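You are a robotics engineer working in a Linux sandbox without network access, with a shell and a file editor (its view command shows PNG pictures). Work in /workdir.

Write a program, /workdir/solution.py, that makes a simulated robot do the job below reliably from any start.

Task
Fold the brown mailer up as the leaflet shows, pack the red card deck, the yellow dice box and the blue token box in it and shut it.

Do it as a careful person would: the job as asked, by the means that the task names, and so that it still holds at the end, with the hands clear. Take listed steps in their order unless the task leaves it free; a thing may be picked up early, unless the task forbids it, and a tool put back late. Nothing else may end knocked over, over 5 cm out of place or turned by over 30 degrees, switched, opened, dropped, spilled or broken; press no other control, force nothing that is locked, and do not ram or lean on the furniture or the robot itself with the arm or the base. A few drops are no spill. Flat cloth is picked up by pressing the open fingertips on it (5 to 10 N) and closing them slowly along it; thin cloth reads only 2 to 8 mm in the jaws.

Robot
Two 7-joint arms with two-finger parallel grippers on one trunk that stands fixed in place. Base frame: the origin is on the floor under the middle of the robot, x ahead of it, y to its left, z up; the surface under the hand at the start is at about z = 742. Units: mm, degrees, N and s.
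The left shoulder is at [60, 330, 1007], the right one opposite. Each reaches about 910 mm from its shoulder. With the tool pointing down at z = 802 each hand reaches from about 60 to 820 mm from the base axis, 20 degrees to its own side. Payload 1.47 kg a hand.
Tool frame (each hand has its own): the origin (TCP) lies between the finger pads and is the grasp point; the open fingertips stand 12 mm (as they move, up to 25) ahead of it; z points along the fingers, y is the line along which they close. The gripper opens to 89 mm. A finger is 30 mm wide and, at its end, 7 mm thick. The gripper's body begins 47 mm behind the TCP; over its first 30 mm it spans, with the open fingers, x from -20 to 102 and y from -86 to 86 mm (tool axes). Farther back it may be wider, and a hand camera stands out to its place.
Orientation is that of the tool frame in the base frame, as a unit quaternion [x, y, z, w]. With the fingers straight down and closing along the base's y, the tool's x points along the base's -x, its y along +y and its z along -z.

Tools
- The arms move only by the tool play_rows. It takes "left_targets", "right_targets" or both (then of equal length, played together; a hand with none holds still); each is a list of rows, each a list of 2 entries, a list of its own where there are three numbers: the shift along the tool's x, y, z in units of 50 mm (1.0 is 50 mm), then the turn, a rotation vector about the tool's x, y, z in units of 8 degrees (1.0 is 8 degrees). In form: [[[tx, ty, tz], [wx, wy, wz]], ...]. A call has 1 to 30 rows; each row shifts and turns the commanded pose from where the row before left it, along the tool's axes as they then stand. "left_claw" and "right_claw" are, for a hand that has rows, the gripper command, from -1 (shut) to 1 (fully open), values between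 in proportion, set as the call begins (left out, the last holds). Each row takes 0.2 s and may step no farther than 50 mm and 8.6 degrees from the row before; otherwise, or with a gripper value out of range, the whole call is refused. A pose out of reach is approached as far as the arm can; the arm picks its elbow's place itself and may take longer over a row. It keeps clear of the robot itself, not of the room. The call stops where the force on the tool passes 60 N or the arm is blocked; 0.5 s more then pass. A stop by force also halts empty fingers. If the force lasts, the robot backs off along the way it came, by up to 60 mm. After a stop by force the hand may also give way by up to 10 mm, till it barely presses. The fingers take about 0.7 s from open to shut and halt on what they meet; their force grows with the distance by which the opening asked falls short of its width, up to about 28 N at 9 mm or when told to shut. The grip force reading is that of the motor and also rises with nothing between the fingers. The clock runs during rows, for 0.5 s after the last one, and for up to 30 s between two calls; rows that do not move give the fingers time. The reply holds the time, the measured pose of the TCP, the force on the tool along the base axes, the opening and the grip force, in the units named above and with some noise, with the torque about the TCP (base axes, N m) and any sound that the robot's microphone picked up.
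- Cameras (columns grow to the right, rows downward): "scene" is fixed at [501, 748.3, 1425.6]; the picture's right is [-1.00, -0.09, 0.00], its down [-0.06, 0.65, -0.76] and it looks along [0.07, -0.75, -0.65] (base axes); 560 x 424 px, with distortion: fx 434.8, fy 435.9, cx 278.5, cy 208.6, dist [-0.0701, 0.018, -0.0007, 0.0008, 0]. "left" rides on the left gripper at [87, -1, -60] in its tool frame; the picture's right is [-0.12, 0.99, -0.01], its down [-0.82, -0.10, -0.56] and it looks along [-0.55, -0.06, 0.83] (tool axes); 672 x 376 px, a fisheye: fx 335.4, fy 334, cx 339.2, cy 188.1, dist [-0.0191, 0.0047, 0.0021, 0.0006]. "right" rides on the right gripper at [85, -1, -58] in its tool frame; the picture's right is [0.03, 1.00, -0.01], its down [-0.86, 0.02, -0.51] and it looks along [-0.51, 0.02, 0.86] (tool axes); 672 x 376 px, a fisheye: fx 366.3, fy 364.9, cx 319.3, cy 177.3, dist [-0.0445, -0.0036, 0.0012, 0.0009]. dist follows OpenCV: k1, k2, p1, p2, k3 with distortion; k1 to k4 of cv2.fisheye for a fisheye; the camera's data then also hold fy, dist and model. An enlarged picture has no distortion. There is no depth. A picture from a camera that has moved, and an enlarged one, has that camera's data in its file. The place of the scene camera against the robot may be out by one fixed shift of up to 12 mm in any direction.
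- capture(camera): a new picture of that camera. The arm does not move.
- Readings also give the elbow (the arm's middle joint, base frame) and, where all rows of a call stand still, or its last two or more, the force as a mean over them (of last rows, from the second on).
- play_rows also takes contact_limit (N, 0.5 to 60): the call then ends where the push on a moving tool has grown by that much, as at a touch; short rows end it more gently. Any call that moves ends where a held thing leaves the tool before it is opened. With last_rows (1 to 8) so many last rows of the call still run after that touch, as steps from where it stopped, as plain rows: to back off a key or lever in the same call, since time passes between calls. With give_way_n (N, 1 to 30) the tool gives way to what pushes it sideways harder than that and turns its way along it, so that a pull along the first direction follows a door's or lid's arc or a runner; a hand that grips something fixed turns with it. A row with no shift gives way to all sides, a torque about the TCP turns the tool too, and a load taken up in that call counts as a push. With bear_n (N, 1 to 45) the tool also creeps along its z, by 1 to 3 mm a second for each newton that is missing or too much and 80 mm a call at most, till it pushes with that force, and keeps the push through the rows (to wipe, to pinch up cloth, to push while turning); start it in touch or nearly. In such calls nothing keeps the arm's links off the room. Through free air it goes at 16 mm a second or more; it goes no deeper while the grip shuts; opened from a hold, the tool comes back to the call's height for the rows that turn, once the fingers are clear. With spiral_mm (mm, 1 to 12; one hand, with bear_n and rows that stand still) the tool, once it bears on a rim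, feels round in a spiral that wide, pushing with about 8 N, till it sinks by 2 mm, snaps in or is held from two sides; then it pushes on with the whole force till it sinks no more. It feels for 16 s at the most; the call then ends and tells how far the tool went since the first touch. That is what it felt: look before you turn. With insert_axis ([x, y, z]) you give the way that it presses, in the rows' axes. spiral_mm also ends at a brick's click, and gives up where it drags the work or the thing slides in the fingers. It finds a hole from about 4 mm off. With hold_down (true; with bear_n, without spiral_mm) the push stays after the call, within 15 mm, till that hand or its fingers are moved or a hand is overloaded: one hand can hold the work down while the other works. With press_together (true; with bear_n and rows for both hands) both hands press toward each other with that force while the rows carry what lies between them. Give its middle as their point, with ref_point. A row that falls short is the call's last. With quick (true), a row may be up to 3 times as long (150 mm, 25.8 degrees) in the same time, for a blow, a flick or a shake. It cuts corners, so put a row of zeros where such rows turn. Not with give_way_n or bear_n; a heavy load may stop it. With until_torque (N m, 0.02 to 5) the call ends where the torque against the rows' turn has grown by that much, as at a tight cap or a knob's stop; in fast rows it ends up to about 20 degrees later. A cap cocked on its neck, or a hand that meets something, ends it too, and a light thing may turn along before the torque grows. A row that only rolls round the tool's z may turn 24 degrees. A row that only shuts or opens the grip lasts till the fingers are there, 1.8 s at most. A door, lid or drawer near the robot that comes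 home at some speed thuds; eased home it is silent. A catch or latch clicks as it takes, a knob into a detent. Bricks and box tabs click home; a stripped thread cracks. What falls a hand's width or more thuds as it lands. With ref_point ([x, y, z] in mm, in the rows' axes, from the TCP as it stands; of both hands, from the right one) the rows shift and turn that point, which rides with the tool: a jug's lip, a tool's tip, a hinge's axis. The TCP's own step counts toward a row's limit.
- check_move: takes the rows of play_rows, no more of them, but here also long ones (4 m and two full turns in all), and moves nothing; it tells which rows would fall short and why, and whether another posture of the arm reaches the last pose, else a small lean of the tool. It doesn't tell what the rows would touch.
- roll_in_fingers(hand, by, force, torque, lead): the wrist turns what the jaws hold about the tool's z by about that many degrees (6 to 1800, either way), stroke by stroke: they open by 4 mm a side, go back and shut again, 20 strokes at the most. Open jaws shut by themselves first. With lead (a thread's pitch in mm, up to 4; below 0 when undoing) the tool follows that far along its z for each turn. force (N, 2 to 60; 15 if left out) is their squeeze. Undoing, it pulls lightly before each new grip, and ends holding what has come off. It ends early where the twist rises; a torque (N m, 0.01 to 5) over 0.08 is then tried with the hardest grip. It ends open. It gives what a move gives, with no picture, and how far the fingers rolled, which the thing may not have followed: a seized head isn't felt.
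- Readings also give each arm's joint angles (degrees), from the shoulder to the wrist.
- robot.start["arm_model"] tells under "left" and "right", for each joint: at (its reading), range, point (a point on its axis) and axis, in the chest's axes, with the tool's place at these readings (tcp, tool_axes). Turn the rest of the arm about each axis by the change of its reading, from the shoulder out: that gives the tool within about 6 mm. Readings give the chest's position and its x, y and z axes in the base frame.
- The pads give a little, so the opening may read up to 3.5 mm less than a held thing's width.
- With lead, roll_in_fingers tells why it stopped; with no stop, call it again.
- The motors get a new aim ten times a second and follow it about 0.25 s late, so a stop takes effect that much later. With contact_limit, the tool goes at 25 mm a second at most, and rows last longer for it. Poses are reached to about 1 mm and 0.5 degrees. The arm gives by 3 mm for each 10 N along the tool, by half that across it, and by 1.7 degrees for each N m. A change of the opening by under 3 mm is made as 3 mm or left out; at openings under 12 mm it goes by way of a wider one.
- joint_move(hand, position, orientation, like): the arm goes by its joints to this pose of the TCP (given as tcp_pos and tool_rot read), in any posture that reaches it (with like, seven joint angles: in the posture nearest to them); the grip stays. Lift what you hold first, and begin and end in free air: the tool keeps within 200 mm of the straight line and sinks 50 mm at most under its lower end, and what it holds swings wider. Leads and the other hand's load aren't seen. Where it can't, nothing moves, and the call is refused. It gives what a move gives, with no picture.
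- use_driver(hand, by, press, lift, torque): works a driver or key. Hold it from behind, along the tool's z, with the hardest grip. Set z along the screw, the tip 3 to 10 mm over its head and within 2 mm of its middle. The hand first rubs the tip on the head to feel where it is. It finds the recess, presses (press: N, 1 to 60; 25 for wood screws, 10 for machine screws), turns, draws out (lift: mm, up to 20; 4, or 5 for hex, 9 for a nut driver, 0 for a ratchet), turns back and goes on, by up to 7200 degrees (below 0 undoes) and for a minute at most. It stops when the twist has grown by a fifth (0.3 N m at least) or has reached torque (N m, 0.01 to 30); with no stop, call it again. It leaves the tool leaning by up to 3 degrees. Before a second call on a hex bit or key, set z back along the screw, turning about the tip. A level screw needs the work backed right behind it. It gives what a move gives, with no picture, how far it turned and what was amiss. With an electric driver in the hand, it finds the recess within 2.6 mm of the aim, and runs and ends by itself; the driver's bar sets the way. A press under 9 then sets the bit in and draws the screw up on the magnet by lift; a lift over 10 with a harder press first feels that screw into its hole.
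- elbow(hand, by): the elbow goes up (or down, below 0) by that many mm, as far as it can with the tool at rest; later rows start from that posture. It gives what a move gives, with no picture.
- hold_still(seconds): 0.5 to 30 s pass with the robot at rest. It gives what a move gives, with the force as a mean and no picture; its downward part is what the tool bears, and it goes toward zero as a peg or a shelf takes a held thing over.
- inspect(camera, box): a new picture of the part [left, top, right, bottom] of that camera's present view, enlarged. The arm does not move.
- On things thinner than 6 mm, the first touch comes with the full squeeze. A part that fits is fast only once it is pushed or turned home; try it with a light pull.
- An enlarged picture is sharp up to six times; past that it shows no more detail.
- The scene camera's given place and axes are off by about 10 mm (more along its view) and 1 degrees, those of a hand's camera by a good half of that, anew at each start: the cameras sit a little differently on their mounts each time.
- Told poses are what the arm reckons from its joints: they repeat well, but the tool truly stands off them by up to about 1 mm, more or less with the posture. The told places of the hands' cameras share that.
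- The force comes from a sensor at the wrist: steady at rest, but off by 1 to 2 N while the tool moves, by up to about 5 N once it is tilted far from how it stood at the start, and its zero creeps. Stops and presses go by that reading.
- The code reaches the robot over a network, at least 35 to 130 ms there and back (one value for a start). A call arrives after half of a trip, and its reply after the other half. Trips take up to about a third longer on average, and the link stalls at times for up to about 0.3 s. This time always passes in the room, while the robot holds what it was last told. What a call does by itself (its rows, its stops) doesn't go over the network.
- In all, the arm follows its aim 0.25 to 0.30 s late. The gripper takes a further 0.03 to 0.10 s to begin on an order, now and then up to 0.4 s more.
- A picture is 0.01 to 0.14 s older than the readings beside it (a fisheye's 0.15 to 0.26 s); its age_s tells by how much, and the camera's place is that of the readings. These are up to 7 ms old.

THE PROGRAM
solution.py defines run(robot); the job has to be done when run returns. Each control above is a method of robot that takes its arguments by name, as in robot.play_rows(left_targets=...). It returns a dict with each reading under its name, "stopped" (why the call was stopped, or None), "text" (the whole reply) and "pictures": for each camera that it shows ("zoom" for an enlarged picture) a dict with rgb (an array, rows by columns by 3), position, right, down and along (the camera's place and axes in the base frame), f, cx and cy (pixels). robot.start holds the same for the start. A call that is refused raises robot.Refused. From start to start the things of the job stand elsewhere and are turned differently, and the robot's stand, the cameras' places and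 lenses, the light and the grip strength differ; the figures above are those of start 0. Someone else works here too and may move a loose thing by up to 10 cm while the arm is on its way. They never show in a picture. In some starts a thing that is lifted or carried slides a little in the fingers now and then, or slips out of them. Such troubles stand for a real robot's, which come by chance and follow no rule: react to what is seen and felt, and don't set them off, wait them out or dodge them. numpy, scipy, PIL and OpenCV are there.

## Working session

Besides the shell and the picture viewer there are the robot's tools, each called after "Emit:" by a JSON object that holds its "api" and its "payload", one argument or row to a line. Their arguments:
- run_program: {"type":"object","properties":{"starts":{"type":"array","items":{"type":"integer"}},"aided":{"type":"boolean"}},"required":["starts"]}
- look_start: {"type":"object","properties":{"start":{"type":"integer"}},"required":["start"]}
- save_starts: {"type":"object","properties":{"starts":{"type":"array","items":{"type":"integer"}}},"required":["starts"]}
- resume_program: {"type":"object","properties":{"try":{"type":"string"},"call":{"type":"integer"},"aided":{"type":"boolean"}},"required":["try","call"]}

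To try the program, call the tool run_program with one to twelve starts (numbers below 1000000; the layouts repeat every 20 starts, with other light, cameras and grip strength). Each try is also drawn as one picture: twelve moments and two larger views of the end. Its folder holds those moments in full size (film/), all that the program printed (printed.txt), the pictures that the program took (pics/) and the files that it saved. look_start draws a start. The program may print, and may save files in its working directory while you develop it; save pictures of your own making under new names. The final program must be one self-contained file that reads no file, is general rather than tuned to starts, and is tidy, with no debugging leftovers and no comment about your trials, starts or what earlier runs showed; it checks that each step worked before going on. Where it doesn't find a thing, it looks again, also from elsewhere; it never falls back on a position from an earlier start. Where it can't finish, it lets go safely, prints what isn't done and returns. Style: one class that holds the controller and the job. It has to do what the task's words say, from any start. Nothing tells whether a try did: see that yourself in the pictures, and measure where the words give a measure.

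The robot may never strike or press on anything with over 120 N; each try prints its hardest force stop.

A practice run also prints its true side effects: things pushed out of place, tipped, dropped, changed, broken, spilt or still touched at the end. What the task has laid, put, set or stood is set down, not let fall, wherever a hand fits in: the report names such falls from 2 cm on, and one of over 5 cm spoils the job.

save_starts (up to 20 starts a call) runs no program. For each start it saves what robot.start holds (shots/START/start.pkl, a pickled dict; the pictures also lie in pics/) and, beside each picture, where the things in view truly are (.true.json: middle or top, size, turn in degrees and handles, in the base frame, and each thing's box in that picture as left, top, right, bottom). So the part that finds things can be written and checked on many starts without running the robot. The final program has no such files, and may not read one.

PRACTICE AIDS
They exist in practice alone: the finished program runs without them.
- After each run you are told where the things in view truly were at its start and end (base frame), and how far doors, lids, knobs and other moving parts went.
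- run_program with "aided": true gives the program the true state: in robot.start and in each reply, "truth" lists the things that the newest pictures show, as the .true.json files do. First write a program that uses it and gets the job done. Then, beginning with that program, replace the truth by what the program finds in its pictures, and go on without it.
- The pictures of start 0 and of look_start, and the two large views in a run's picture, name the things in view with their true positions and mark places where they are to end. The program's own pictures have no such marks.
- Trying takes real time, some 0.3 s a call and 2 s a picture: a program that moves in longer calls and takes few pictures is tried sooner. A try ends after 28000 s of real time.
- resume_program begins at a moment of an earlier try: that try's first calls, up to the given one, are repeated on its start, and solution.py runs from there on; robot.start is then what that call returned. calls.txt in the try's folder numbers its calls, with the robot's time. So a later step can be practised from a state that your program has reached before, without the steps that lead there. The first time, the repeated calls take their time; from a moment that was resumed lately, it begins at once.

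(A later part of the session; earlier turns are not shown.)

```bash
cd /workdir && sed -n 1,330p job.py
```

```text
    # ---- getting ready

    def survey(self):
        """Measure the table, the blank and the cameras' mounting errors."""
        views = [self.view(camera, self.robot.start['pictures']) for camera in ('scene', 'left', 'right')]
        self.scene = views[0]
        self.find_blank(views)
        self.go({hand: self.pose(hand) for hand in NAME}, dict.fromkeys(NAME, 0))
        sizes = {**PLACE, 'L': 20, 'W': 12, 'H': 8}
        mounts = {(camera, n): slack for camera in ('scene', 'left', 'right')
                  for n, slack in {0: 7, 1: 7, 2: 7, 3: 0.8, 4: 0.8, 5: 0.8, 'halo': 1}.items()}
        for _ in range(4):
            self.state.update(dict.fromkeys(mounts, 0.0))
            self.rest(LEFT, RIGHT)
            views = self.pictures(LEFT, RIGHT)
            middle = np.clip(self.origin[1], -140, 140)
            for hand in NAME:
                for p, R in ((V(560, middle + hand * 110, 270), lean(hand, -hand * Y, out=30)),
                             (V(620, middle + hand * 90, 280), lean(hand, X, near=20))):
                    self.travel(hand, self.local(p + self.table * Z, R))
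                    views += self.pictures(hand)
                self.rest(hand)
            close = [view for view in views if view['camera'] != 'scene']
            if not self.find_blank(close):
                continue
            self.fit(close, {**sizes, **mounts, 'table': 10}, (16, 16, 12, 8, 5))
            hand = LEFT if self.origin[1] > 0 else RIGHT
            R = self.axes.T @ aim(-Z, -X - hand * 0.5 * Y)
            self.approach(hand, [(110 * Z, R), (25 * Z, R)], 0)
            if self.go({hand: (-15 * Z, R)}, step=2, contact_limit=3):
                continue
            self.state['table'] += self.tip(hand)[2] - 2.35
            self.move({hand: (110 * Z, R)})
            views += self.pictures(hand)
            self.rest(hand)
            far, rims = [view for view in views if view['camera'] == 'scene'], self.rims()
            tilts = [{('scene', 3): a, ('scene', 4): b} for a in span(-2.4, 2.4, 0.81) for b in span(-2.4, 2.4, 0.81)]
            self.state.update(min(tilts, key=lambda tilt: self.mismatch(far, {**self.state, **tilt}, rims)))
            self.fit(views, {**sizes, **mounts}, (12, 12, 8, 5, 3, 3))
            *shares, from_afar = [self.fit(part, {'x': 0.01}, (3,)) for part in (close[:2], close[2:], views[-2:-1], far)]
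            self.rep(f'shares {V(*shares, from_afar) * 100}')
            self.rep_look(views, min(shares))
            if min(shares) > 0.8:  # the blank has lain still from the first picture to the last
                if from_afar < 0.6:
                    self.trusted.remove('scene')
                    views = close
                self.home = self.origin
                self.find_edge(views)
                return
        raise RuntimeError('the flat mailer was not found')

    def from_edge(self, points):
        """How far points of the base frame lie behind the table's front edge."""
        return points[..., 0] + tan(self.edge[1]) * points[..., 1] - self.edge[0]

    def edge_place(self):
        """The place (x, y, turn) at which the front wall juts over the table's edge."""
        x, a = self.edge
        y = np.clip(self.home[1], -170, 140)
        return V(x - tan(a) * y + (self.W / 2 + self.H - 50) / cos(a), y, a)

    def sweep_place(self):
        """The place, well on the table, at which the left hand still reaches the far end of the lid."""
        x, y, a = self.edge_place()
        x = max(x - 25, np.clip(x + 20, 450, np.interp(y, [-140, -80], [450, 505])))
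        return V(x, y, max(a, np.interp(x, [470, 520], [5, 15])))

    def side_place(self, hand):
        """The place that gives this hand room to work on its side."""
        x, a = self.edge
        y = -hand * np.clip(70 - hand * self.home[1], -30, 200)
        return V(max(490, x - tan(a) * y + abs(tan(a)) * self.L / 2 + self.W / 2 + 20), y, 0)

    def ear_place(self, hand):
        return self.side_place(hand) if hand == self.sides()[0] else (self.side_place(hand) + self.pack_place()) / 2

    def pack_place(self, leftmost=110):
        """The place between the hands at which the mailer is packed and shut."""
        return V(max(self.side_place(hand)[0] for hand in NAME), np.clip(self.home[1], -70, leftmost), 0)

    def sides(self):
        return (RIGHT, LEFT) if self.home[1] > -100 else (LEFT, RIGHT)

    def place(self):
        return V(*[self.state[name] for name in PLACE])

    def stands_at(self, place, slack=15):
        return np.abs((self.place() - place) / (slack, slack, 4)).max() < 1

    def room_needed(self):
        """What the steps still to come sweep of the table, as (outlines in the mailer's frame, from, to)."""
        L, W, H = self.L, self.W, self.H
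        if self.walled:
            return [([oblong(-W, W / 2 + 55, -L / 2 - 85, L / 2 + 85)], self.place(), self.pack_place())]
        first, before = map(self.ear_place, self.sides())
        reach = L / 2 + 2 * H + 10
        room = [([oblong(-W, W / 2 + 70, -L / 2 - 100, L / 2 + 100)], self.pack_place(), self.pack_place()),
                ([oblong(-W / 2, W / 2, -reach, reach)], self.sweep_place(), before),
                ([oblong(-W / 2, W / 2, -reach, reach)], before, first)]
        for hand in NAME:
            work = [oblong(-W / 2, W / 2, 0, hand * reach), oblong(-25, 15, 0, hand * (reach + 45)),
                    oblong(-W / 2 - 80, W / 2 + 80, -hand * L / 2, hand * (L / 2 + 100))]
            room.append((work, first, self.side_place(hand)))
        if self.angle('back wall') < 45:
            flat = [panel[3] for panel in blank(L, W, H).values()]
            sweeper = oblong(1.5 * W + H, 1.5 * W + H + 65, 0, L / 2 + 45)
            notches = oblong(-1, 1, -1, 1) * V(W / 2 + 20, L / 2 + 0.455 * W + 33, 0)
            room += [(flat + [notches], self.place(), self.edge_place()), (flat, self.edge_place(), self.sweep_place()),
                     ([sweeper], self.sweep_place(), self.sweep_place())]
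        return room

    def better_spot(self, name):
        """Where to slide a thing that is in the way, hemmed in or out of reach; None if it lies well."""
        grid = table_grid(self.table, 5.0)

        def distances(outlines):
            image = np.ones(grid.shape[:2], np.uint8)
            for outline in outlines:
                cv2.fillPoly(image, [np.round((outline - grid[0, 0])[:, 1::-1] / 5).astype(np.int32)], 0)
            image = 5 * cv2.distanceTransform(image, cv2.DIST_L2, 5).clip(0, 100)
            return lambda points: sample(image, (points - grid[0, 0])[..., 1::-1] / 5)

        def reach(points):
            side = np.sign(here[1] if self.walled else points[..., 1])  # no arm crosses behind the upright lid
            return np.hypot(points[..., 0] - SHOULDER[0], side * points[..., 1] - SHOULDER[1])

        rim = self.rims(name)[0] @ self.corners(self.state, name)[1]
        here, across = rim.mean(0), turn(Z, self.state[name, 'turn']) @ Y
        others = {n: self.corners(self.state, n)[1] for n in self.unpacked() if n != name}
        from_room = distances([outline @ turn(Z, a).T + V(x, y, 0) for outlines, start, end in self.room_needed()
                               for x, y, a in np.linspace(start, end, 12) for outline in outlines])
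        from_later = distances([others[n] for n in self.unpacked()[self.unpacked().index(name) + 1:]])
        fingers = here + np.outer((1, -1), across) * (self.state[name, 'W'] / 2 + 14)
        if from_room(rim).min() > 8 and 300 < reach(here) < 688 and from_later(fingers).min() > 18:
            return None
        from_things = distances([*others.values()] + [c @ self.axes.T + self.origin for c, _ in folded(self.state).values()])
        length = np.linalg.norm(grid - here, axis=2)
        scraping = np.mean([(54 - from_things(here + f * (grid - here))).clip(0) for f in np.linspace(0, 1, 20)], 0)
        faults = (3 * (72 - from_room(grid)), 120 - distances(others.values())(grid), scraping * length / 10,
                  340 - reach(grid), (3 if self.walled else 0.8) * (reach(grid) - 660), 3 * (65 - self.from_edge(grid)),
                  np.linalg.norm(grid - self.home, axis=2) - 370)
        cost = length + 20 * np.clip(faults, 0, None).sum(0)
        spot = grid[np.unravel_index(cost.argmin(), cost.shape)]
        return spot if np.linalg.norm(spot - here) > 12 else None

    def find_items(self):
        """Look for the things that are not packed yet, if need be from more places."""
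        views = self.look()[:2] + [self.capture('scene')]
        for view in views:  # the mailer may hide them
            view['free'] *= 1 - self.outline(view, self.state, self.rims())[0] * view[MAILER]
        missing = [name for name in self.unpacked() if not self.find_item(views, name)]
        for hand, y in ((RIGHT, -100), (LEFT, 100), (RIGHT, -280), (LEFT, 280)):
            if missing:  # from over the lid, the camera sees both behind it and into the mailer
                p = V(min(self.origin[0] + self.W / 2, 620), np.clip(self.origin[1], -70, 110) + y, self.table + 330)
                self.travel(hand, self.local(p, lean(hand, -hand * Y, out=20)))
                self.wait(0.5)
                views = [self.capture(NAME[hand])]
                self.rest(hand)
                missing = [name for name in missing if not self.find_item(views, name)]
        self.rep_items()
        if missing:
            raise RuntimeError(f'the {missing[0]} was not found')

    def unpacked(self):
        return [name for name in ITEMS if name not in self.packed]

    def item(self, name):
        """The middle of a thing's underside and its long axis, in the mailer's frame."""
        p = V(self.state[name, 'x'], self.state[name, 'y'], self.table + self.state[name, 'floor'])
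        p, R = self.local(p, turn(Z, self.state[name, 'turn']))
        return p, R[:, 0]

    def above(self, hand, p):
        """A place over a point from which the hand travels clear of the upright lid."""
        away = self.from_shoulder(hand, p)
        return V(*p[:2], 290 if self.walled else 150) - unit(away) * np.interp(np.linalg.norm(away), [500, 700], [0, 80])

    def still_there(self, hand, name):
        """Measure a thing again from close above. False if it is not where it was seen."""
        before = self.item(name)[0]
        self.wait(0.5)
        found = self.find_item([self.capture(NAME[hand])], name)
        self.rep_items(name, found)
        return found and np.linalg.norm(self.item(name)[0] - before) < 25

    def slide(self, name, spot, newtons):
        """Draw a thing over the table under the fingertips or, with no force to bear on it, push it from behind."""
        (p, along), goal = self.item(name), self.axes.T @ (spot - self.origin)
        hand, way = LEFT if self.state[name, 'y'] + spot[1] > 0 else RIGHT, unit(goal - p)
        half, slant = V(self.state[name, 'L'], self.state[name, 'W']) / 2, np.abs([way @ along, np.cross(way, along)[2]])
        behind = way * (0 if newtons else half @ slant + 28)
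        away = self.from_shoulder(hand, p - behind)
        tilt = np.interp(np.linalg.norm(away), [620, 880], [0, 48])
        R = turn(np.cross(away, Z), tilt) @ aim(-Z, turn(Z, hand * (20 if self.walled else -70)) @ away)
        up = ((self.state[name, 'H'] if newtons else 4) + stand_off(Z, R)) * Z
        self.approach(hand, [(self.above(hand, p), R), (p + 100 * Z, R)], 0, [(p - behind + up, R), (goal + up, R)])
        if self.still_there(hand, name):
            p = self.item(name)[0] - behind + up
            if newtons:
                self.move({hand: (p + 3 * Z, R)})
                self.bear(hand, newtons)
                self.rep('on item', hand)
                self.go({hand: (goal + self.pose(hand)[0][2] * Z, R)}, step=12, still=2, bear_n=newtons, insert_axis=(R.T @ -Z).tolist())
            elif self.go({hand: [(p + 35 * Z, R), (p, R)]}, step=10, contact_limit=6):
                self.rep('behind', hand)
                self.go({hand: (goal - way * (10 + 1 / (slant / half).max()) + up, R)}, step=10, contact_limit=12)
            self.rep('slid', hand)
            self.sync(hand)
        self.move({hand: [self.shifted(hand, 30 * Z), (self.above(hand, self.pose(hand)[0]), R)]})
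        self.rest(hand)

    def make_room(self):
        """Find the things to pack, and slide those aside that lie badly."""
        drawn = {}
        for _ in range(10):
            self.find_items()
            for name in self.unpacked():
                x, y, _ = np.abs(self.item(name)[0])
                if self.walled and x < self.W / 2 and y < self.L / 2:  # it slipped from the fingers over the mailer
                    if y > self.L / 2 - 65:
                        self.slide(name, self.origin, 3.5)
                    self.packed.append(name)
            spots = {name: self.better_spot(name) for name in self.unpacked()}
            spots = {name: spot for name, spot in spots.items() if spot is not None}
            if not spots:
                return
            name = max(spots, key=lambda n: np.linalg.norm(self.item(n)[0]))
            self.rep(f'slide {name} to {spots[name]}')
            slippery = name in drawn and np.linalg.norm(drawn[name] - spots[name]) < 15
            self.slide(name, spots[name], 0 if slippery else 11)
            drawn[name] = spots[name]

    # ---- holding the mailer

    def pin(self, hand, x, y, R, newtons=22, way=()):
        """Hold the card down under the shut fingertips, coming by the given poses or else by the joints."""
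        path = [(V(x, y, z + 1.5 + stand_off(Z, R)), R) for z in (120, 20, 10, 3)]
        if not way:
            self.travel(hand, path[0], path[-1:])
        self.move({hand: [*way, *path[1:]]}, {hand: 0})
        self.bear(hand, newtons)
        if self.moved():
            raise RuntimeError('the mailer is not where it was to be held')

    def front_grip(self, hand):
        """The pose for pinching the front wall: near this hand's end, or in the middle once its wing is folded."""
        y, out = self.L / 2 - 55, 30 if self.angle('back wall') > 45 else 18
        if self.angle(f'{NAME[hand]} lid wing') > 45:
            y, out = 10, 14
        return V(-self.W / 2, hand * y, self.H - 22), lean(hand, -hand * Y, out=out)

    def holds(self, hand):
        """Whether the hand has the front wall in its fingers, at the right place."""
        in_place = np.abs(self.tip(hand) - self.front_grip(hand)[0]).max() < 14
        return self.holder == hand and 1 < self.read(hand, 'opening') < 8 and in_place

    def hold_front(self, hand):
        """Pinch the front wall from above."""
        def astride():
            rock, crease = turn(Y, self.angle('base')), self.W / 2 * X
            return crease + rock @ (grip[0] - crease - self.H * cos(self.angle('front wall')) / 2 * X), rock @ grip[1]

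        grip = self.front_grip(hand)
        for _ in range(4):
            self.free_hands()
            p, R = astride()
            self.travel(hand, (p - 90 * R[:, 2] - 35 * X, R), [grip])
            if self.moved():
                continue
            p, R = astride()
            self.move({hand: [(p - 50 * R[:, 2], R), (p - 30 * R[:, 2], R)]}, {hand: 40})
            if self.go({hand: (p, R)}, step=8, contact_limit=8):
                self.go({hand: [(p, R), grip]}, {hand: 0}, still=2)
                self.state.update({'base': 0, 'front wall': 90})
            self.holder = hand
            self.rep('pinched', hand)
            if self.holds(hand):
                return
        raise RuntimeError('the front wall could not be taken hold of')

    def let_go(self, opening=20):
        hand, self.holder = self.holder, None
        self.grip(hand, opening)
        p, R = self.shifted(hand, -42 * self.pose(hand)[1][:, 2])
        self.move({hand: [(p, R), (p + V(-30, hand * 20, 30), R)]})

    def free_hands(self):
        if self.holder:
            self.let_go()
        self.rest(LEFT, RIGHT)

    def bring(self, hand, place):
        """Take the mailer by its front wall to a place, and keep hold of it."""
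        for _ in range(4):
            if not self.holds(hand):
                self.hold_front(hand)
            elif self.stands_at(place):
                return
            pose = self.pose(hand)
            self.state.update(zip(PLACE, place))
            self.move({hand: pose, -hand: self.rest_pose(-hand)}, step=15)
            self.look()
        raise RuntimeError('the mailer does not follow the hand')

    def set_down(self, place):
        """Leave the mailer at a place, with the hands clear of it."""
        for _ in range(4):
            if not self.holder and self.stands_at(place):
                return
            self.bring(self.holder or (LEFT if self.state['turn'] < 0 else RIGHT), place)
            self.free_hands()
            self.look()
        raise RuntimeError('the mailer does not stay where it is put')

    # ---- the front and back walls

    def push_to_edge(self):
        """Push the flat blank, a hand in a notch on either side, till its front wall juts over the table's edge."""
        def notch(hand, gap, z, f=0.0):
            end = -np.sign((turn(Z, -spin / 2) @ shift)[0] - hand * np.radians(spin) * y)
            corner, R = V(end * x, hand * y, 0), turn(Z, f * spin)
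            if self.from_edge(self.origin + self.axes @ corner) > 18:
                z -= 3  # fingertips that graze the table cannot climb onto the card
            near = np.interp(np.linalg.norm(self.from_shoulder(hand, corner)), [680, 750], [0, 12])
            return f * shift + R @ (corner + V(end * gap, hand * gap, z)), R @ lean(hand, -hand * Y, near=near)

        x, y = self.W / 2 + 8.3, self.L / 2 + 0.455 * self.W + 14
        for _ in range(5):
            off = self.edge_place() - self.place()
            shift, spin = self.axes.T @ V(*off[:2], 0), off[2]
```

```bash
cd /workdir && sed -n 331,640p job.py
```

```text
            if abs(shift[0]) < 7 and abs(shift[1]) < 30 and abs(spin) < 3:
                return
            for hand in NAME:
                self.travel(hand, notch(hand, 6, 150), [notch(hand, 6, 0), notch(hand, 0, 0, 1)])
            if not self.moved():
                self.go({h: [notch(h, 6, z) for z in (28, 11, 4, 1)] for h in NAME}, dict.fromkeys(NAME, 0), still=1)
                self.rep('landed', LEFT, RIGHT)
                if self.go({h: [notch(h, 0, 1, f) for f in span(0, 1, 0.2)] for h in NAME}, step=5, contact_limit=15):
                    self.state.update(zip(PLACE, self.edge_place()))
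                self.rep('dragged', LEFT, RIGHT)
                self.move({h: [self.shifted(h, V(0, h * 6, z)) for z in (20, 110)] for h in NAME})
            self.rest(LEFT, RIGHT)
            self.look()
        raise RuntimeError('the blank could not be pushed to the edge of the table')

    def overfold(self, hand, arc, start, newtons):
        """Push a long wall over, press it down as far as it goes, and let the crease set."""
        self.go({hand: [arc(hand, a) for a in span(start, 150, 7)]})
        self.rep('150', hand, -hand)
        for _ in range(2):
            self.bear(hand, newtons, arc(hand, 160)[0] - arc(hand, 155)[0])
            if not self.now['stopped']:
                break
            self.sync(-hand)
            self.bear(-hand, 22)  # a stop by force ends the other hand's hold too
        self.wait(5)
        self.rep('far', hand, -hand)

    def front_arc(self, hand, a):
        """The fingers pushing the front wall, which stands at this angle."""
        R = lean(hand, -hand * Y, out=20, near=25)
        up = np.interp(a, [60, 70], [16, 0])
        along, normal = V(-cos(a), 0, sin(a)), V(-sin(a), 0, -cos(a))
        p = V(-self.W / 2, hand * 30, 1.5) + (self.H - 16 + up) * along
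        if up:
            return p + 1.5 * normal + R @ V(0, hand * 7, up), R
        return p + stand_off(normal, R) * normal, R

    def front_wall(self, newtons):
        start = max(self.angle('front wall') - 25, 0)
        if not start:
            self.push_to_edge()
        hand = RIGHT if self.origin[1] > 35 else LEFT  # the one that is not cramped by its shoulder
        self.pin(-hand, self.H - self.W / 2 + 18, -hand * 45, lean(-hand, X, out=15), 28)
        p, R = self.front_arc(hand, start)
        self.approach(hand, [(p + V(-14, hand * 20, 110), R), (p + V(-14, 0, 70), R), (p + V(-14, 0, -6), R)], 0,
                      [self.front_arc(hand, a) for a in (80, 155)], 60)
        self.go({hand: [(p - 6 * Z, R)] + [self.front_arc(hand, a) for a in span(start, 80, 6)]})
        self.rep('80', hand, -hand)
        self.overfold(hand, self.front_arc, 87, newtons)
        self.go({hand: [self.front_arc(hand, a) for a in span(151, 75, 10)]})
        self.state.update({'front wall': 93, 'left front ear': -44, 'right front ear': -44})
        self.move({hand: self.shifted(hand, V(-20, hand * 10, 100)), -hand: self.shifted(-hand, 130 * Z)})
        self.rest(LEFT, RIGHT)
        self.look('front wall', 'left front ear', 'right front ear', other={'front wall': 72, 'left front ear': 0, 'right front ear': 0})

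    def lid_arc(self, hand, a):
        """The fingers under the tuck flap, lifting it with the lid and the back wall to this angle."""
        r = self.H + self.W + 32
        off = 8 + 24 * max(cos(a), 0) + 6 * max(-cos(a), 0)
        p = V(self.W / 2 + r * cos(a) + off * sin(a), hand * (self.L / 2 - 38), max(17, 1.5 + r * sin(a) - off * cos(a)))
        swing, out = np.interp(a, [20, 125], [10, -20]), np.interp(a, [20, 125], [60, 50])
        return p, turn(Z, hand * swing) @ lean(hand, -hand * Y, out=out)

    def back_arc(self, hand, a):
        """The fingers pushing the back wall, which stands at this angle."""
        R = lean(hand, -hand * Y, out=25, near=-8)
        along, normal = V(cos(a), 0, sin(a)), V(sin(a), 0, -cos(a))
        return V(self.W / 2, hand * 20, 1.5) + (self.H - 16) * along + stand_off(normal, R) * normal, R

    def start_back_wall(self):
        """Lift the blank to get a finger under the lid, and break the back wall's crease with the base held."""
        self.bring(RIGHT, self.sweep_place())
        p, R = held = self.pose(RIGHT)
        q, Q = self.lid_arc(LEFT, 0)
        roll = turn(X, 15)
        self.travel(LEFT, (q + V(-20, 45, 140), Q), [self.lid_arc(LEFT, a) for a in (0, 60, 128)] + [self.back_arc(LEFT, 150)], 45)
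        self.move({RIGHT: (roll @ p + 55 * Z, roll @ R), LEFT: [(q + V(0, 50, 100), Q), (q + 45 * Y, Q)]}, {LEFT: 0}, step=25)
        self.rep('tilted', RIGHT)
        self.move({LEFT: (q, Q)}, step=20)
        self.go({RIGHT: held}, step=5, contact_limit=15)
        self.let_go(60)
        self.state.update({'back wall': max(self.angle('back wall'), 8), 'lid': 5})
        self.state.update(zip(PLACE, self.place() - (12, 5, 0)))  # once free, the blank slips a little down the finger
        R = lean(RIGHT, Y, out=20)
        self.pin(RIGHT, 14, -25, R, way=[(V(14, -25, self.H + 28), R)])
        self.rep('pinned', RIGHT)
        self.go({LEFT: [self.lid_arc(LEFT, a) for a in span(10, 66, 6)]}, still=10)
        self.rep('66', LEFT)
        self.go({LEFT: [self.lid_arc(LEFT, a) for a in span(60, 32, 8)]})
        self.state['back wall'] = 31

    def back_wall(self, newtons):
        way = []
        if self.angle('back wall') < 40:
            self.start_back_wall()
            way = [self.shifted(RIGHT, 20 * Z)]  # a short, low way, since the lid only lies on the finger meanwhile
        else:
            p, R = self.lid_arc(LEFT, 30)
            self.approach(LEFT, [(p + V(0, 70, 60), R), (p + 60 * Y, R), (p, R)], 0, [self.lid_arc(LEFT, 128)], 45)
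        self.pin(RIGHT, 15, -(self.L / 2 + 2 * self.H - 25), lean(RIGHT, Y, out=33), way=way)
        self.go({LEFT: [self.lid_arc(LEFT, a) for a in span(35, 128, 7)]}, still=2)
        self.rep('128', LEFT)
        self.go({LEFT: self.back_arc(LEFT, 112)}, step=20)
        self.overfold(LEFT, self.back_arc, 118, newtons)
        self.go({LEFT: [self.back_arc(LEFT, a) for a in span(151, 112, 8)]})
        self.go({LEFT: [self.lid_arc(LEFT, a) for a in span(115, 75, 8)]}, step=25)
        self.state.update({'back wall': 86, 'left back ear': -35, 'right back ear': -35})
        self.move({LEFT: self.shifted(LEFT, V(0, 110, 50)), RIGHT: self.shifted(RIGHT, V(-20, -20, 130))})
        self.rest(LEFT, RIGHT)
        self.look('back wall', 'left back ear', 'right back ear', other={'back wall': 24, 'left back ear': 0, 'right back ear': 0})

    def long_wall(self, name, fold, upright):
        """Fold the front or the back wall, harder each time, till it stays up."""
        for newtons in (32, 42, 45):
            if self.angle(name) < upright:
                self.make_room()
                fold(newtons)
        if self.angle(name) < upright - 10:
            raise RuntimeError(f'the {name} does not stand')

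    # ---- the ears and the side walls

    def ear_arc(self, hand, end, a):
        """The fingers pushing an ear, which stands at this angle; the camera stays outside the lid's wing."""
        R = turn(Z, hand * end * np.interp(a, [60, 140], [0, 8])) @ lean(hand, -hand * Y, out=72 if end > 0 else 52)
        along, normal = hand * cos(a) * Y - end * sin(a) * X, end * cos(a) * X + hand * sin(a) * Y
        edge = V(end * self.W / 2 + 5.5 * (end > 0), hand * (self.L / 2 - 3.3), 27) + 0.45 * self.W * along
        if a < 0:  # bent backwards, it is drawn round by its free edge
            return edge + V(end * 9, -hand * 16, 0), R
        return edge - 16 * along + stand_off(normal, R) * normal, R

    def ear(self, hand, end):
        """Push an ear in far enough for it to spring back to a right angle."""
        arc = [self.ear_arc(hand, end, a) for a in span(-60, 157, 9)]
        p, R = arc[0]
        way = (V(45, hand * 25, 200), V(30, hand * 10, 30), 4 * X) if end > 0 else (V(0, hand * 20, 130), V(-8, 0, 70), -8 * X)
        self.approach(hand, [(p + by, R) for by in way], 0, arc[::8], 15)
        self.go({hand: arc})
        self.wait(5)
        self.rep('far', hand)
        self.state[f'{NAME[hand]} {END[end]} ear'] = 88
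        self.go({hand: [self.ear_arc(hand, end, a) for a in span(157, 70, 15)]})
        self.move({hand: [(V(-20, hand * (self.L / 2 + 45), z), R) for z in (50, 145)]})

    def ears(self, hand):
        """Fold the two ears of one side."""
        names = {end: f'{NAME[hand]} {END[end]} ear' for end in (1, -1)}
        ends = list(names)
        for _ in range(3):
            self.bring(-hand, self.ear_place(hand))
            held_at = self.place()
            for end in ends:
                self.ear(hand, end)
            self.rest(hand)
            self.look(*names.values())
            if self.stands_at(held_at, 6):  # else it has slid in the fingers, and the push has fallen short
                ends = [end for end, name in names.items() if self.angle(name) < 76]
            if not ends:
                return
        raise RuntimeError(f'the {NAME[hand]} ears do not stay folded')

    def side_arc(self, hand, a):
        """The fingers under the side wall's free edge, with the wall at this angle."""
        roll = np.interp(a, [35, 80], [50, 0])
        R = lean(hand, -cos(roll) * X - hand * sin(roll) * Y, out=np.interp(a, [35, 85], [45, 0]))
        up = np.interp(a, [30, 45], [20, 0])
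        r = 2 * self.H - 14 + up
        p = V(-5, hand * (self.L / 2 + r * cos(a) + 1.5 * sin(a)), 1.5 + r * sin(a) - 1.5 * cos(a))
        return p + up * R[:, 2] + hand * (7 * cos(roll) + 12 * sin(roll)) * np.cross(X, R[:, 2]), R

    def raise_side(self, hand):
        """Lift the mailer to get a finger under the side wall, and break its crease."""
        p, R = self.side_arc(hand, 14)
        held = self.pose(-hand)
        self.travel(hand, (p + V(0, hand * 20, 110), R), [(p + hand * 30 * Y, R), self.side_arc(hand, 85)])
        self.move({hand: [(p + V(0, hand * 30, 60), R), (p + hand * 30 * Y, R)], -hand: self.shifted(-hand, 55 * Z)},
                  {hand: 0}, step=25)
        self.move({hand: (p, R)})
        self.go({-hand: held}, step=5, contact_limit=12)
        self.rep('down', hand, -hand)
        self.go({hand: [self.side_arc(hand, a) for a in span(18, 85, 6)]}, still=2)
        self.rep('85', hand)
        self.go({hand: [self.side_arc(hand, a) for a in span(85, 38, 8)]})
        self.state[f'{NAME[hand]} outer wall'] = 44
        self.move({hand: [self.shifted(hand, V(0, hand * 30, 25)), self.shifted(hand, V(0, hand * 25, 90))]})

    def wing_grip(self, hand):
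        """The pose for pinching the lid's spread wing from the side."""
        R = turn(Y, -self.lid()) @ turn(Z, hand * self.angle(f'{NAME[hand]} lid wing'))
        hinge = V(self.W / 2 + self.H * cos(self.angle('back wall')), hand * (self.L / 2 - 11.5), self.H + 1.5)
        return hinge + R @ V(0, hand * 28, 0.55 * self.W), R @ lean(hand, -hand * Y, out=68)

    def square(self, hand):
        """By the wing, set the back wall upright, so that its ear sits low, and the wing out of the side wall's way."""
        wing = f'{NAME[hand]} lid wing'
        p, R = self.wing_grip(hand)
        self.approach(hand, [(p + V(-10, hand * 85, 70), R), (p + V(0, hand * 55, 15), R), (p, R)], 60, swivel=20)
        self.state.update({'back wall': 92, 'lid': -4, wing: -5})
        p, R = self.wing_grip(hand)
        self.go({hand: (p, R)}, {hand: 16}, step=10, still=2)
        self.go({hand: (p, R)}, {hand: 0}, still=5)
        self.rep('squared', hand)
        self.grip(hand, 24)
        self.state.update({'back wall': 90, 'lid': -1, wing: -1})
        self.move({hand: [(p + V(0, hand * 50, 15), R), (p + V(0, hand * 65, 40), R), (p + V(-30, hand * 75, 90), R)]})
        self.rep('left', hand)

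    def roll_arc(self, hand, b, opening, fallen=0.0):
        """The open fingers astride the side wall, the inner one having turned the inner wall by this angle."""
        r, top = self.H - np.interp(b, [0, 90, 130, 155], [13, 17, 17, 14]), min(0.85 * b, 99)
        inboard = 6.7 * sin(top) + r * sin(b) - 1.5 * cos(b)
        z = self.H + 6.7 * cos(top) + r * cos(b) + 1.5 * sin(b) - setback(opening)
        R = turn(X, -hand * fallen)
        return V(-5, hand * self.L / 2, 1.5) + R @ V(0, hand * (opening / 2 - inboard), z), R @ aim(-Z, -X)

    def straddle(self, hand):
        """Stand the side wall up and get the fingers astride it, with the inner wall turned over the ears."""
        outer, top, inner = (self.angle(f'{NAME[hand]} {part}') for part in SIDE)
        wide = self.H - 1
        last = self.roll_arc(hand, 155, 30)
        if top + inner > 45:  # it has been rolled before and has sprung open
            arc = [self.roll_arc(hand, 108, wide, fallen) for fallen in span(90 - outer, 0, 8)]
            p, R = arc[0]
            self.approach(hand, [(p + V(0, hand * 40, 130), R), (p - 40 * R[:, 2], R)], wide, [arc[0], last], 45)
        else:
            p, R = self.side_arc(hand, 24)
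            self.approach(hand, [(p + V(0, hand * 15, 120), R), (p + V(0, hand * 30, 50), R), (p + hand * 30 * Y, R)], 0,
                          [self.side_arc(hand, 85), last])
            self.go({hand: [self.side_arc(hand, a) for a in span(24, 85, 7)]})
            self.move({hand: self.roll_arc(hand, -25, wide)}, {hand: wide})
            arc = [self.roll_arc(hand, b, wide) for b in span(-10, 108, 9)]
        self.go({hand: arc})
        self.rep('astride', hand)

    def pinch_home(self, hand):
        """Turn the inner wall down and pinch it against the outer one. True if the jaws close on the three layers."""
        for b in (118, 130, 142, 154):
            opening = (self.H - 16) * sin(b) + 13
            self.go({hand: self.roll_arc(hand, b, opening)}, {hand: opening}, still=1)
        self.rep('b154', hand)
        for opening, outward in ((22, -8), (0, -3), (0, 6), (0, 11), (0, 15)):  # a pull outward helps the tabs along
            self.go({hand: (V(-5, hand * (self.L / 2 + outward), self.H - 47), aim(-Z, -X))}, {hand: opening}, step=8, still=3)
            self.rep(f'o{opening} {outward}', hand)
            if not 10.5 < self.read(hand, 'opening') < 34:
                break
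        self.go({hand: (V(-5, hand * (self.L / 2 - 3), self.H - 47), aim(-Z, -X))}, step=8, still=2)
        return self.read(hand, 'opening') < 10.5

    def roll(self, hand):
        """Roll the inner wall over the ears and press its tabs into their slots. True if they click."""
        self.straddle(hand)
        self.heard = ''
        for _ in range(3):
            if self.pinch_home(hand):  # the pads draw the tabs down into the mouths of the slots
                self.go({hand: self.shifted(hand, -12 * Z)}, step=3, still=2, contact_limit=28)
                self.rep('drawn', hand)
                break
        self.grip(hand, 30)
        self.move({hand: self.shifted(hand, 70 * Z)})
        self.rep('off', hand)
        self.grip(hand, 0)
        self.move({hand: (V(-2, hand * (self.L / 2 - 6), self.H + 8), aim(-Z, -X))})
        for newtons in (15, 26):
            if self.heard.count('click') < 2 and self.tip(hand)[2] > self.H - 3:
                self.bear(hand, newtons)
                self.wait(2)
                self.rep('seated', hand)
        self.state.update({f'{NAME[hand]} {part}': 90 for part in SIDE})
        self.move({hand: self.shifted(hand, V(-30, hand * 10, 70))})
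        return 'click' in self.heard

    def side_wall(self, hand):
        parts = [f'{NAME[hand]} {part}' for part in SIDE]
        for _ in range(4):
            self.bring(-hand, self.side_place(hand))
            in_the_way = self.angle('back wall') > 85  # the wing is, as the side wall comes up
            if in_the_way:
                self.square(hand)
            if self.angle(parts[0]) < 25:
                self.raise_side(hand)
            if not in_the_way:
                self.square(hand)
            self.look(parts[0], 'back wall')
            if self.angle(parts[0]) < 25:  # an ear that stands out presses it down again
                self.ears(hand)
            elif self.holds(-hand) and self.angle('back wall') > 80:
                clicked = self.roll(hand)
                self.rest(hand)
                self.look(*parts, other=dict(zip(parts, (51, 55, 50))))
                if clicked and self.angle(parts[0]) > 80:
                    self.locked += [*parts, 'front wall', 'back wall', f'{NAME[hand]} front ear', f'{NAME[hand]} back ear']
                    self.state.update(dict.fromkeys(self.locked[1:], 90))
                    return
        raise RuntimeError(f'the {NAME[hand]} side wall does not lock')

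    # ---- packing

    def pack(self, name):
        """Lay one thing on the stack in the middle of the mailer."""
        for _ in range(6):
            self.make_room()
            if not self.stands_at(self.pack_place()):
                self.set_down(self.pack_place())
            elif name not in self.packed:
                hand = LEFT if self.state[name, 'y'] > 0 else RIGHT
                if self.take(hand, name):
                    self.lay_in(hand, name)
                self.move({hand: (self.above(hand, self.tip(hand)), self.pose(hand)[1])}, {hand: 0})
                self.rest(hand)
```

```bash
cd /workdir && sed -n 641,920p job.py
```

```text
            if name in self.packed:
                return
        raise RuntimeError(f'the {name} could not be packed')

    def take(self, hand, name):
        """Grip a thing by its long sides. True if it is in the fingers."""
        def grasp(camera):
            p, along = self.item(name)
            return p + (5 - setback(self.state[name, 'W'])) * Z, aim(-Z, along * np.sign(along @ camera)) @ turn(Y, -pitch)

        def route(p, R):
            cost, carry = self.carry_path(hand, p, R)
            poses = [(self.above(hand, p), R), (p + 85 * Z, R), (p, R), *carry]
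            return self.plan(hand, poses)[0] - cost, poses

        away = self.from_shoulder(hand, self.item(name)[0])
        pitch = np.interp(np.linalg.norm(away), [640, 690], [6, 0])  # keeps the wrist off the upright lid
        for _ in range(2):
            way = max((route(*grasp(sign * self.item(name)[1])) for sign in (1, -1)), key=lambda option: option[0])[1]
            self.approach(hand, way[:2], 89, way[2:])
            if not self.still_there(hand, name):
                return False
            p, R = grasp(way[0][1][:, 0])
            if R[:, 0] @ way[0][1][:, 0] > cos(20):
                break
            self.move({hand: way[0]})
        width = self.state[name, 'W']
        self.move({hand: [(p + 80 * Z, R), (p + 25 * Z, R)]}, {hand: width + 24})
        if self.go({hand: (p, R)}, step=6, contact_limit=6):
            self.go({hand: (p, R)}, {hand: width - 8}, still=3)
            self.rep('grasp', hand)
            if self.grips(hand, name):
                return True
            self.grip(hand, width + 20)
        self.move({hand: self.shifted(hand, 50 * Z)})
        return False

    def crowding(self, poses):
        """How much the gripper, in these poses, crowds the upright lid or strays out to where other things stand."""
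        balls = gripper_balls(75)
        points = np.array([p + (balls[:, :3] - TIP) @ R.T for p, R in poses])
        x, y = points[..., 0] - self.W / 2, np.abs(points[..., 1]) - self.L / 2 - self.H + 20
        astray = np.linalg.norm((points @ self.axes.T + self.origin - self.home)[..., :2], axis=2) + balls[:, 3]
        return max(25 - (np.hypot(x, y.clip(0)) - balls[:, 3]).min(), 0) + max(astray.max() - 430, 0) / 4

    def carry_path(self, hand, p, R):
        """From a grasp low over the table round the lid's wing and over the side wall: (its cost, its poses)."""
        def poses(points):
            return [(V(x, hand * (self.L / 2 + y), z), turn(Z, -hand * spin * f) @ R) for x, y, z, f in points]

        low, high, out = p[2] + 28, p[2] + self.H + 10, hand * p[1] - self.L / 2
        spin = np.degrees(np.arctan2(-hand * R[1, 0], -R[0, 0]))
        spin = (spin + 110) % 360 - 110  # the camera swings to the front, mostly by way of the inner side
        found = []
        for wide in range(100, 221, 20):
            for x, y, early in ((p[0], max(wide, out), 0), (min(p[0], self.W / 2 + 50), wide, 0.6), (min(p[0], self.W / 2 + 110), wide, 0.85)):
                way = V((p[0], out, low, 0), (x, y, low, early), (-25, wide, low, max(early, 0.6)), (-25, 90, low, 0.85),
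                        (-25, 45, high, 0.92), (-20, -self.L / 2, high, 1), (0, -self.L / 2, high, 1))
                found.append((self.crowding(poses(np.vstack(np.linspace(way[:3], way[1:4], 9)))) + wide / 20, poses(way)))
        return min(found, key=lambda option: option[0])

    def grips(self, hand, name):
        return -6 < self.read(hand, 'opening') - self.state[name, 'W'] < 5

    def lower(self, hand, name, z):
        """Let the thing, gripped at height z, down onto the stack, against the back wall. True if it got there."""
        tcp, R = self.read(hand, 'tcp_pos'), self.pose(hand)[1]
        self.state.update(zip([(name, n) for n in (*PLACE, 'floor')], (*tcp[:2], self.state['turn'], self.tip(hand)[2] - z)))
        share = self.fit([self.capture(NAME[hand])], {(name, 'x'): 8, (name, 'y'): 2, (name, 'floor'): 2}, (30, 20, 10, 5), name)
        self.rep_items(name, share)
        slid = np.clip(self.item(name)[0][0] - self.tip(hand)[0], -15, 15) if share > 0.1 else 0.0
        z += 3 + sum(self.state[n, 'H'] for n in self.packed)
        x = self.W / 2 - max(1 + self.state[name, 'L'] / 2, 47)
        entered = self.go({hand: [(V(-slid, 0, h), R) for h in (self.tip(hand)[2], z + 9)]}, step=5, contact_limit=5)
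        if not entered and self.tip(hand)[2] > z + 16:
            self.rep('caught', hand)
            return False
        self.go({hand: (V(x - slid, 0, self.tip(hand)[2] + 1), R)}, step=5)
        self.go({hand: (V(x - slid, 0, z - 12), R)}, step=4, contact_limit=5)
        self.rep('set', hand)
        return self.grips(hand, name)

    def lay_in(self, hand, name):
        """Carry the gripped thing into the mailer; if it cannot be set down there, it goes back to where it lay."""
        p, R = self.pose(hand)
        path, before = self.carry_path(hand, p, R)[1], self.state
        self.carrying = True
        over = self.go({hand: path}, still=2)
        for _ in range(3):
            if not over or not self.grips(hand, name) or self.moved():
                break
            if self.lower(hand, name, p[2]):
                self.packed.append(name)
                break
            over = self.go({hand: path[-1]}, step=15, still=2)
        if name not in self.packed and self.grips(hand, name):
            self.state = before
            if over:
                self.go({hand: path[::-1]})
            self.go({hand: self.shifted(hand, (p[2] - 2 - self.tip(hand)[2]) * Z)}, step=5, contact_limit=5)
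        self.carrying = False
        self.grip(hand, self.state[name, 'W'] + 8)
        self.move({hand: self.shifted(hand, (self.H + 15) * Z)})
        if name in self.packed and not self.tops_stack(hand, name):
            self.packed.remove(name)

    def tops_stack(self, hand, name):
        """Whether the hand's camera sees this thing on top of those in the mailer."""
        self.wait(0.5)
        view = self.capture(NAME[hand])
        top = oblong(-10, 25, -8, 8) + (3 + sum(self.state[n, 'H'] for n in self.packed)) * Z
        seen = sample(view[name], self.project(view, top @ self.axes.T + self.origin))
        self.rep(f'seen {seen}')
        return seen.mean() > 0.4

    # ---- the lid

    def lid(self):
        """How far the lid leans forward from upright."""
        return self.angle('back wall') + self.angle('lid') - 90

    def wing_arc(self, hand, b, opening):
        """The open fingers astride the upright lid's edge, the near one having turned the wing by this angle."""
        r, R = 41, turn(Y, -self.lid())
        hinge = V(self.W / 2 + self.H * cos(self.angle('back wall')), 0, self.H + 1.5)
        x = -r * sin(b) + 1.5 * cos(b) + opening / 2
        y = self.L / 2 - 11.5 + r * cos(b) + 1.5 * sin(b) - setback(opening) + 2
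        return hinge + R @ V(x, hand * y, 0.47 * self.W), R @ lean(hand, -hand * Y, out=68)

    def wing(self, hand):
        name = f'{NAME[hand]} lid wing'
        for _ in range(3):
            self.bring(-hand, self.side_place(hand))
            held_at = self.place()
            p, R = self.wing_arc(hand, -35, 54)
            self.approach(hand, [(p + V(-10, hand * 65, 70), R), (p + hand * 45 * Y, R), (p, R)], 54,
                          [self.wing_arc(hand, 162, 16)], 20)
            self.go({hand: [self.wing_arc(hand, b, 54) for b in span(-20, 115, 10)]}, still=2)
            self.rep('b115', hand)
            for b, opening in ((132, 36), (148, 26), (162, 16)):
                self.go({hand: self.wing_arc(hand, b, opening)}, {hand: opening}, still=1)
            self.wait(5)
            self.rep('b162', hand)
            p, R = self.wing_arc(hand, 80, 54)
            self.go({hand: [self.wing_arc(hand, b, 54) for b in (135, 120, 100)] + [(p, R)]}, {hand: 54})
            self.state[name] = 94
            self.move({hand: (p + hand * 50 * Y, R)})
            self.move({hand: (p + V(0, hand * 80, 70), R)}, {hand: 0})
            self.rest(hand)
            self.look(name)
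            if self.stands_at(held_at, 8) and self.angle(name) > 70:
                return
        raise RuntimeError(f'the {name} does not stay folded')

    def steady(self):
        """With the right hand, bear on the top of the side wall, clear of the wing."""
        R = lean(RIGHT, X, out=52)
        p = V(-5, 6 - self.L / 2, self.H + 9)
        self.approach(RIGHT, [(p + V(-20, -70, 90), R), (p + V(-10, -40, 30), R), (p + 5 * Z, R)], 0, [self.backstop()])
        self.bear(RIGHT, 22)
        self.rep('steady', RIGHT)
        if self.moved():
            raise RuntimeError('the mailer is not where it was to be held')

    def backstop(self):
        """The right hand's fingertips behind the back wall, in line with the push on the flap."""
        R = turn(Z, 20) @ lean(RIGHT, X, out=52)
        return V(self.W / 2 - 2 + stand_off(X, R), self.L / 2 - 31, 42), R

    def back_up(self):
        """Take the right hand from the side wall round to the back, so that the mailer cannot slide away."""
        (p, R), clear = self.backstop(), self.shifted(RIGHT, V(0, -30, 30))
        self.move({RIGHT: [clear, (V(p[0] + 35, *clear[0][1:]), R), (p + 30 * X, R)]})
        if self.moved():
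            raise RuntimeError('the mailer is not where it was to be held')
        self.move({RIGHT: self.backstop()}, step=8)
        self.rep('backed', RIGHT)

    def flap_pose(self, lid, flap):
        """The left hand holding the tuck flap by its side edge, at these angles of lid and flap."""
        along = turn(Y, -lid - flap) @ Z
        p = V(self.W / 2, self.L / 2 - 31, self.H + 1.5) + (self.W - 4.5) * turn(Y, -lid) @ Z + 22 * along
        return p, aim(-Y, -along)

    def crease_flap(self):
        """Pinch the tuck flap and break its crease and the lid's. A lid that has sunk too far is bent back first."""
        start = V(self.lid(), self.angle('tuck flap'))
        p, R = self.flap_pose(*start)
        self.approach(LEFT, [(p + V(0, 90, 40), R), (p + 60 * Y, R), (p, R)], 60 if start[1] < 25 else 44,
                      [self.flap_pose(0, 20), self.flap_pose(40, 82)], 50)
        self.go({LEFT: (p, R)}, {LEFT: 0}, still=3)
        self.rep('pinched', LEFT)
        if start[0] > 28:
            self.move({LEFT: [self.flap_pose(*angles) for angles in span(start, (0, 40), 10)]})
            self.wait(4)
        bend = ((5, 20), (10, 40), (15, 55), (20, 70), (30, 78), (40, 82))
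        self.move({LEFT: [self.flap_pose(lid, flap) for lid, flap in bend if flap > min(start[1], 50)]})
        self.wait(4)
        self.rep('creased', LEFT, RIGHT)
        self.go({LEFT: [self.flap_pose(*angles) for angles in ((34, 70), (28, 58), (22, 47))]}, still=1)
        self.grip(LEFT, 20)
        self.state.update({'lid': 112 - self.angle('back wall'), 'tuck flap': 47})
        self.move({LEFT: self.shifted(LEFT, 45 * Y)})
        self.rep('out', LEFT)

    def roof_pose(self, lid, flap):
        """The left hand's open fingers astride the flap's crease: one pushes the flap, the other follows the lid."""
        up, along = turn(Y, -lid) @ Z, turn(Y, -lid - flap) @ Z
        ridge = V(self.W / 2, self.L / 2 - 45, self.H + 1.5) + (self.W - 4.5) * up
        front = ridge + min(45, ridge[2] - self.H - 9) * along + 1.5 * np.cross(Y, along)
        gap = (ridge - front) @ np.cross(Y, up) + 3.5
        across = (gap * np.cross(Y, up) - np.sqrt(STRIDE ** 2 - gap ** 2) * up) / STRIDE
        R = aim(-Y, np.cross(across, Y))
        return front + across * STRIDE / 2 + 15 * R[:, 0], R

    def shut_arc(self, a):
        """The rear one of the left hand's wide-open fingers on the lid, which stands at this angle."""
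        up = turn(Y, -a) @ Z
        rear = V(self.W / 2, self.L / 2 - 52, self.H + 1.5) + (self.W - 56) * up + 1.5 * np.cross(Y, up)
        return rear + V(-39, 0, 15), aim(-Y, Z)

    def tuck(self):
        """Bend the flap under and lead it in behind the front wall."""
        apex = 2 * np.degrees(np.arcsin((self.H - 6) / 2 / (self.W - 4.5)))
        entry = V(90 - apex, 90 + apex / 2)  # lid and flap as the flap's edge just passes the front wall
        bent = (24, 48), (33, 52), (40, 60), (43, 72), (43, 86), (42, 100)  # the lid gives way before the flap does
        led = entry + V((-14, 6), (-9, 9), (-3, 9), (2, 8), (8, 5), (14, -2), (20, -8))
        path = [self.roof_pose(*angles) for angles in [*bent, *led]]
        p, R = path[0]
        self.approach(LEFT, [(p + 35 * R[:, 0] + 70 * Y, R), (p + 35 * R[:, 0], R)], STRIDE, [*path[::3], self.shut_arc(87)], 50)
        self.move({LEFT: path[:9]}, step=6)
        self.rep('entry', LEFT, RIGHT)
        self.move({LEFT: path[9:]}, step=6)
        self.rep('in', LEFT, RIGHT)

    def press_home(self):
        """Press the lid down, harder each time, and feel whether it has stayed there. True if it is shut."""
        self.move({LEFT: [self.shut_arc(a) for a in span(78, 87, 3)]}, {LEFT: 78}, step=10)
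        self.rep('87', LEFT, RIGHT)
        for newtons in (18, 27, 36):
            self.bear(LEFT, newtons)
            self.wait(4)
            self.rep('pressed', LEFT, RIGHT)
            self.move({LEFT: self.shifted(LEFT, 20 * Z)})
            flush = self.go({LEFT: self.shut_arc(86.5)}, step=3, contact_limit=2.5)
            self.rep(f'flush {flush}', LEFT)
            if flush:
                break
        self.state.update({'lid': 88, 'tuck flap': 90, 'left lid wing': 90, 'right lid wing': 90})
        self.move({LEFT: self.shifted(LEFT, 110 * Z), RIGHT: self.shifted(RIGHT, V(50, -120, 130))}, step=30)
        self.grip(LEFT, 0)
        self.rest(LEFT, RIGHT)
        self.look('lid', 'tuck flap', other={'lid': 52, 'tuck flap': 50})
        return flush and self.lid() > 76  # the outline does not show the last degrees

    def shut(self):
        if self.lid() < 15:
            self.set_down(self.pack_place(leftmost=10))
        for _ in range(2):
            if self.lid() < 56 or self.angle('tuck flap') < 80:
                self.steady()
                self.crease_flap()
                self.back_up()
                self.tuck()
            else:  # the flap is behind the wall already
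                p, R = self.shut_arc(78)
                self.approach(LEFT, [(p + V(0, 70, 70), R), (p + 50 * Z, R)], 78, [(p, R)], 50)
            if self.press_home():
                return
        raise RuntimeError('the lid does not stay shut')
```

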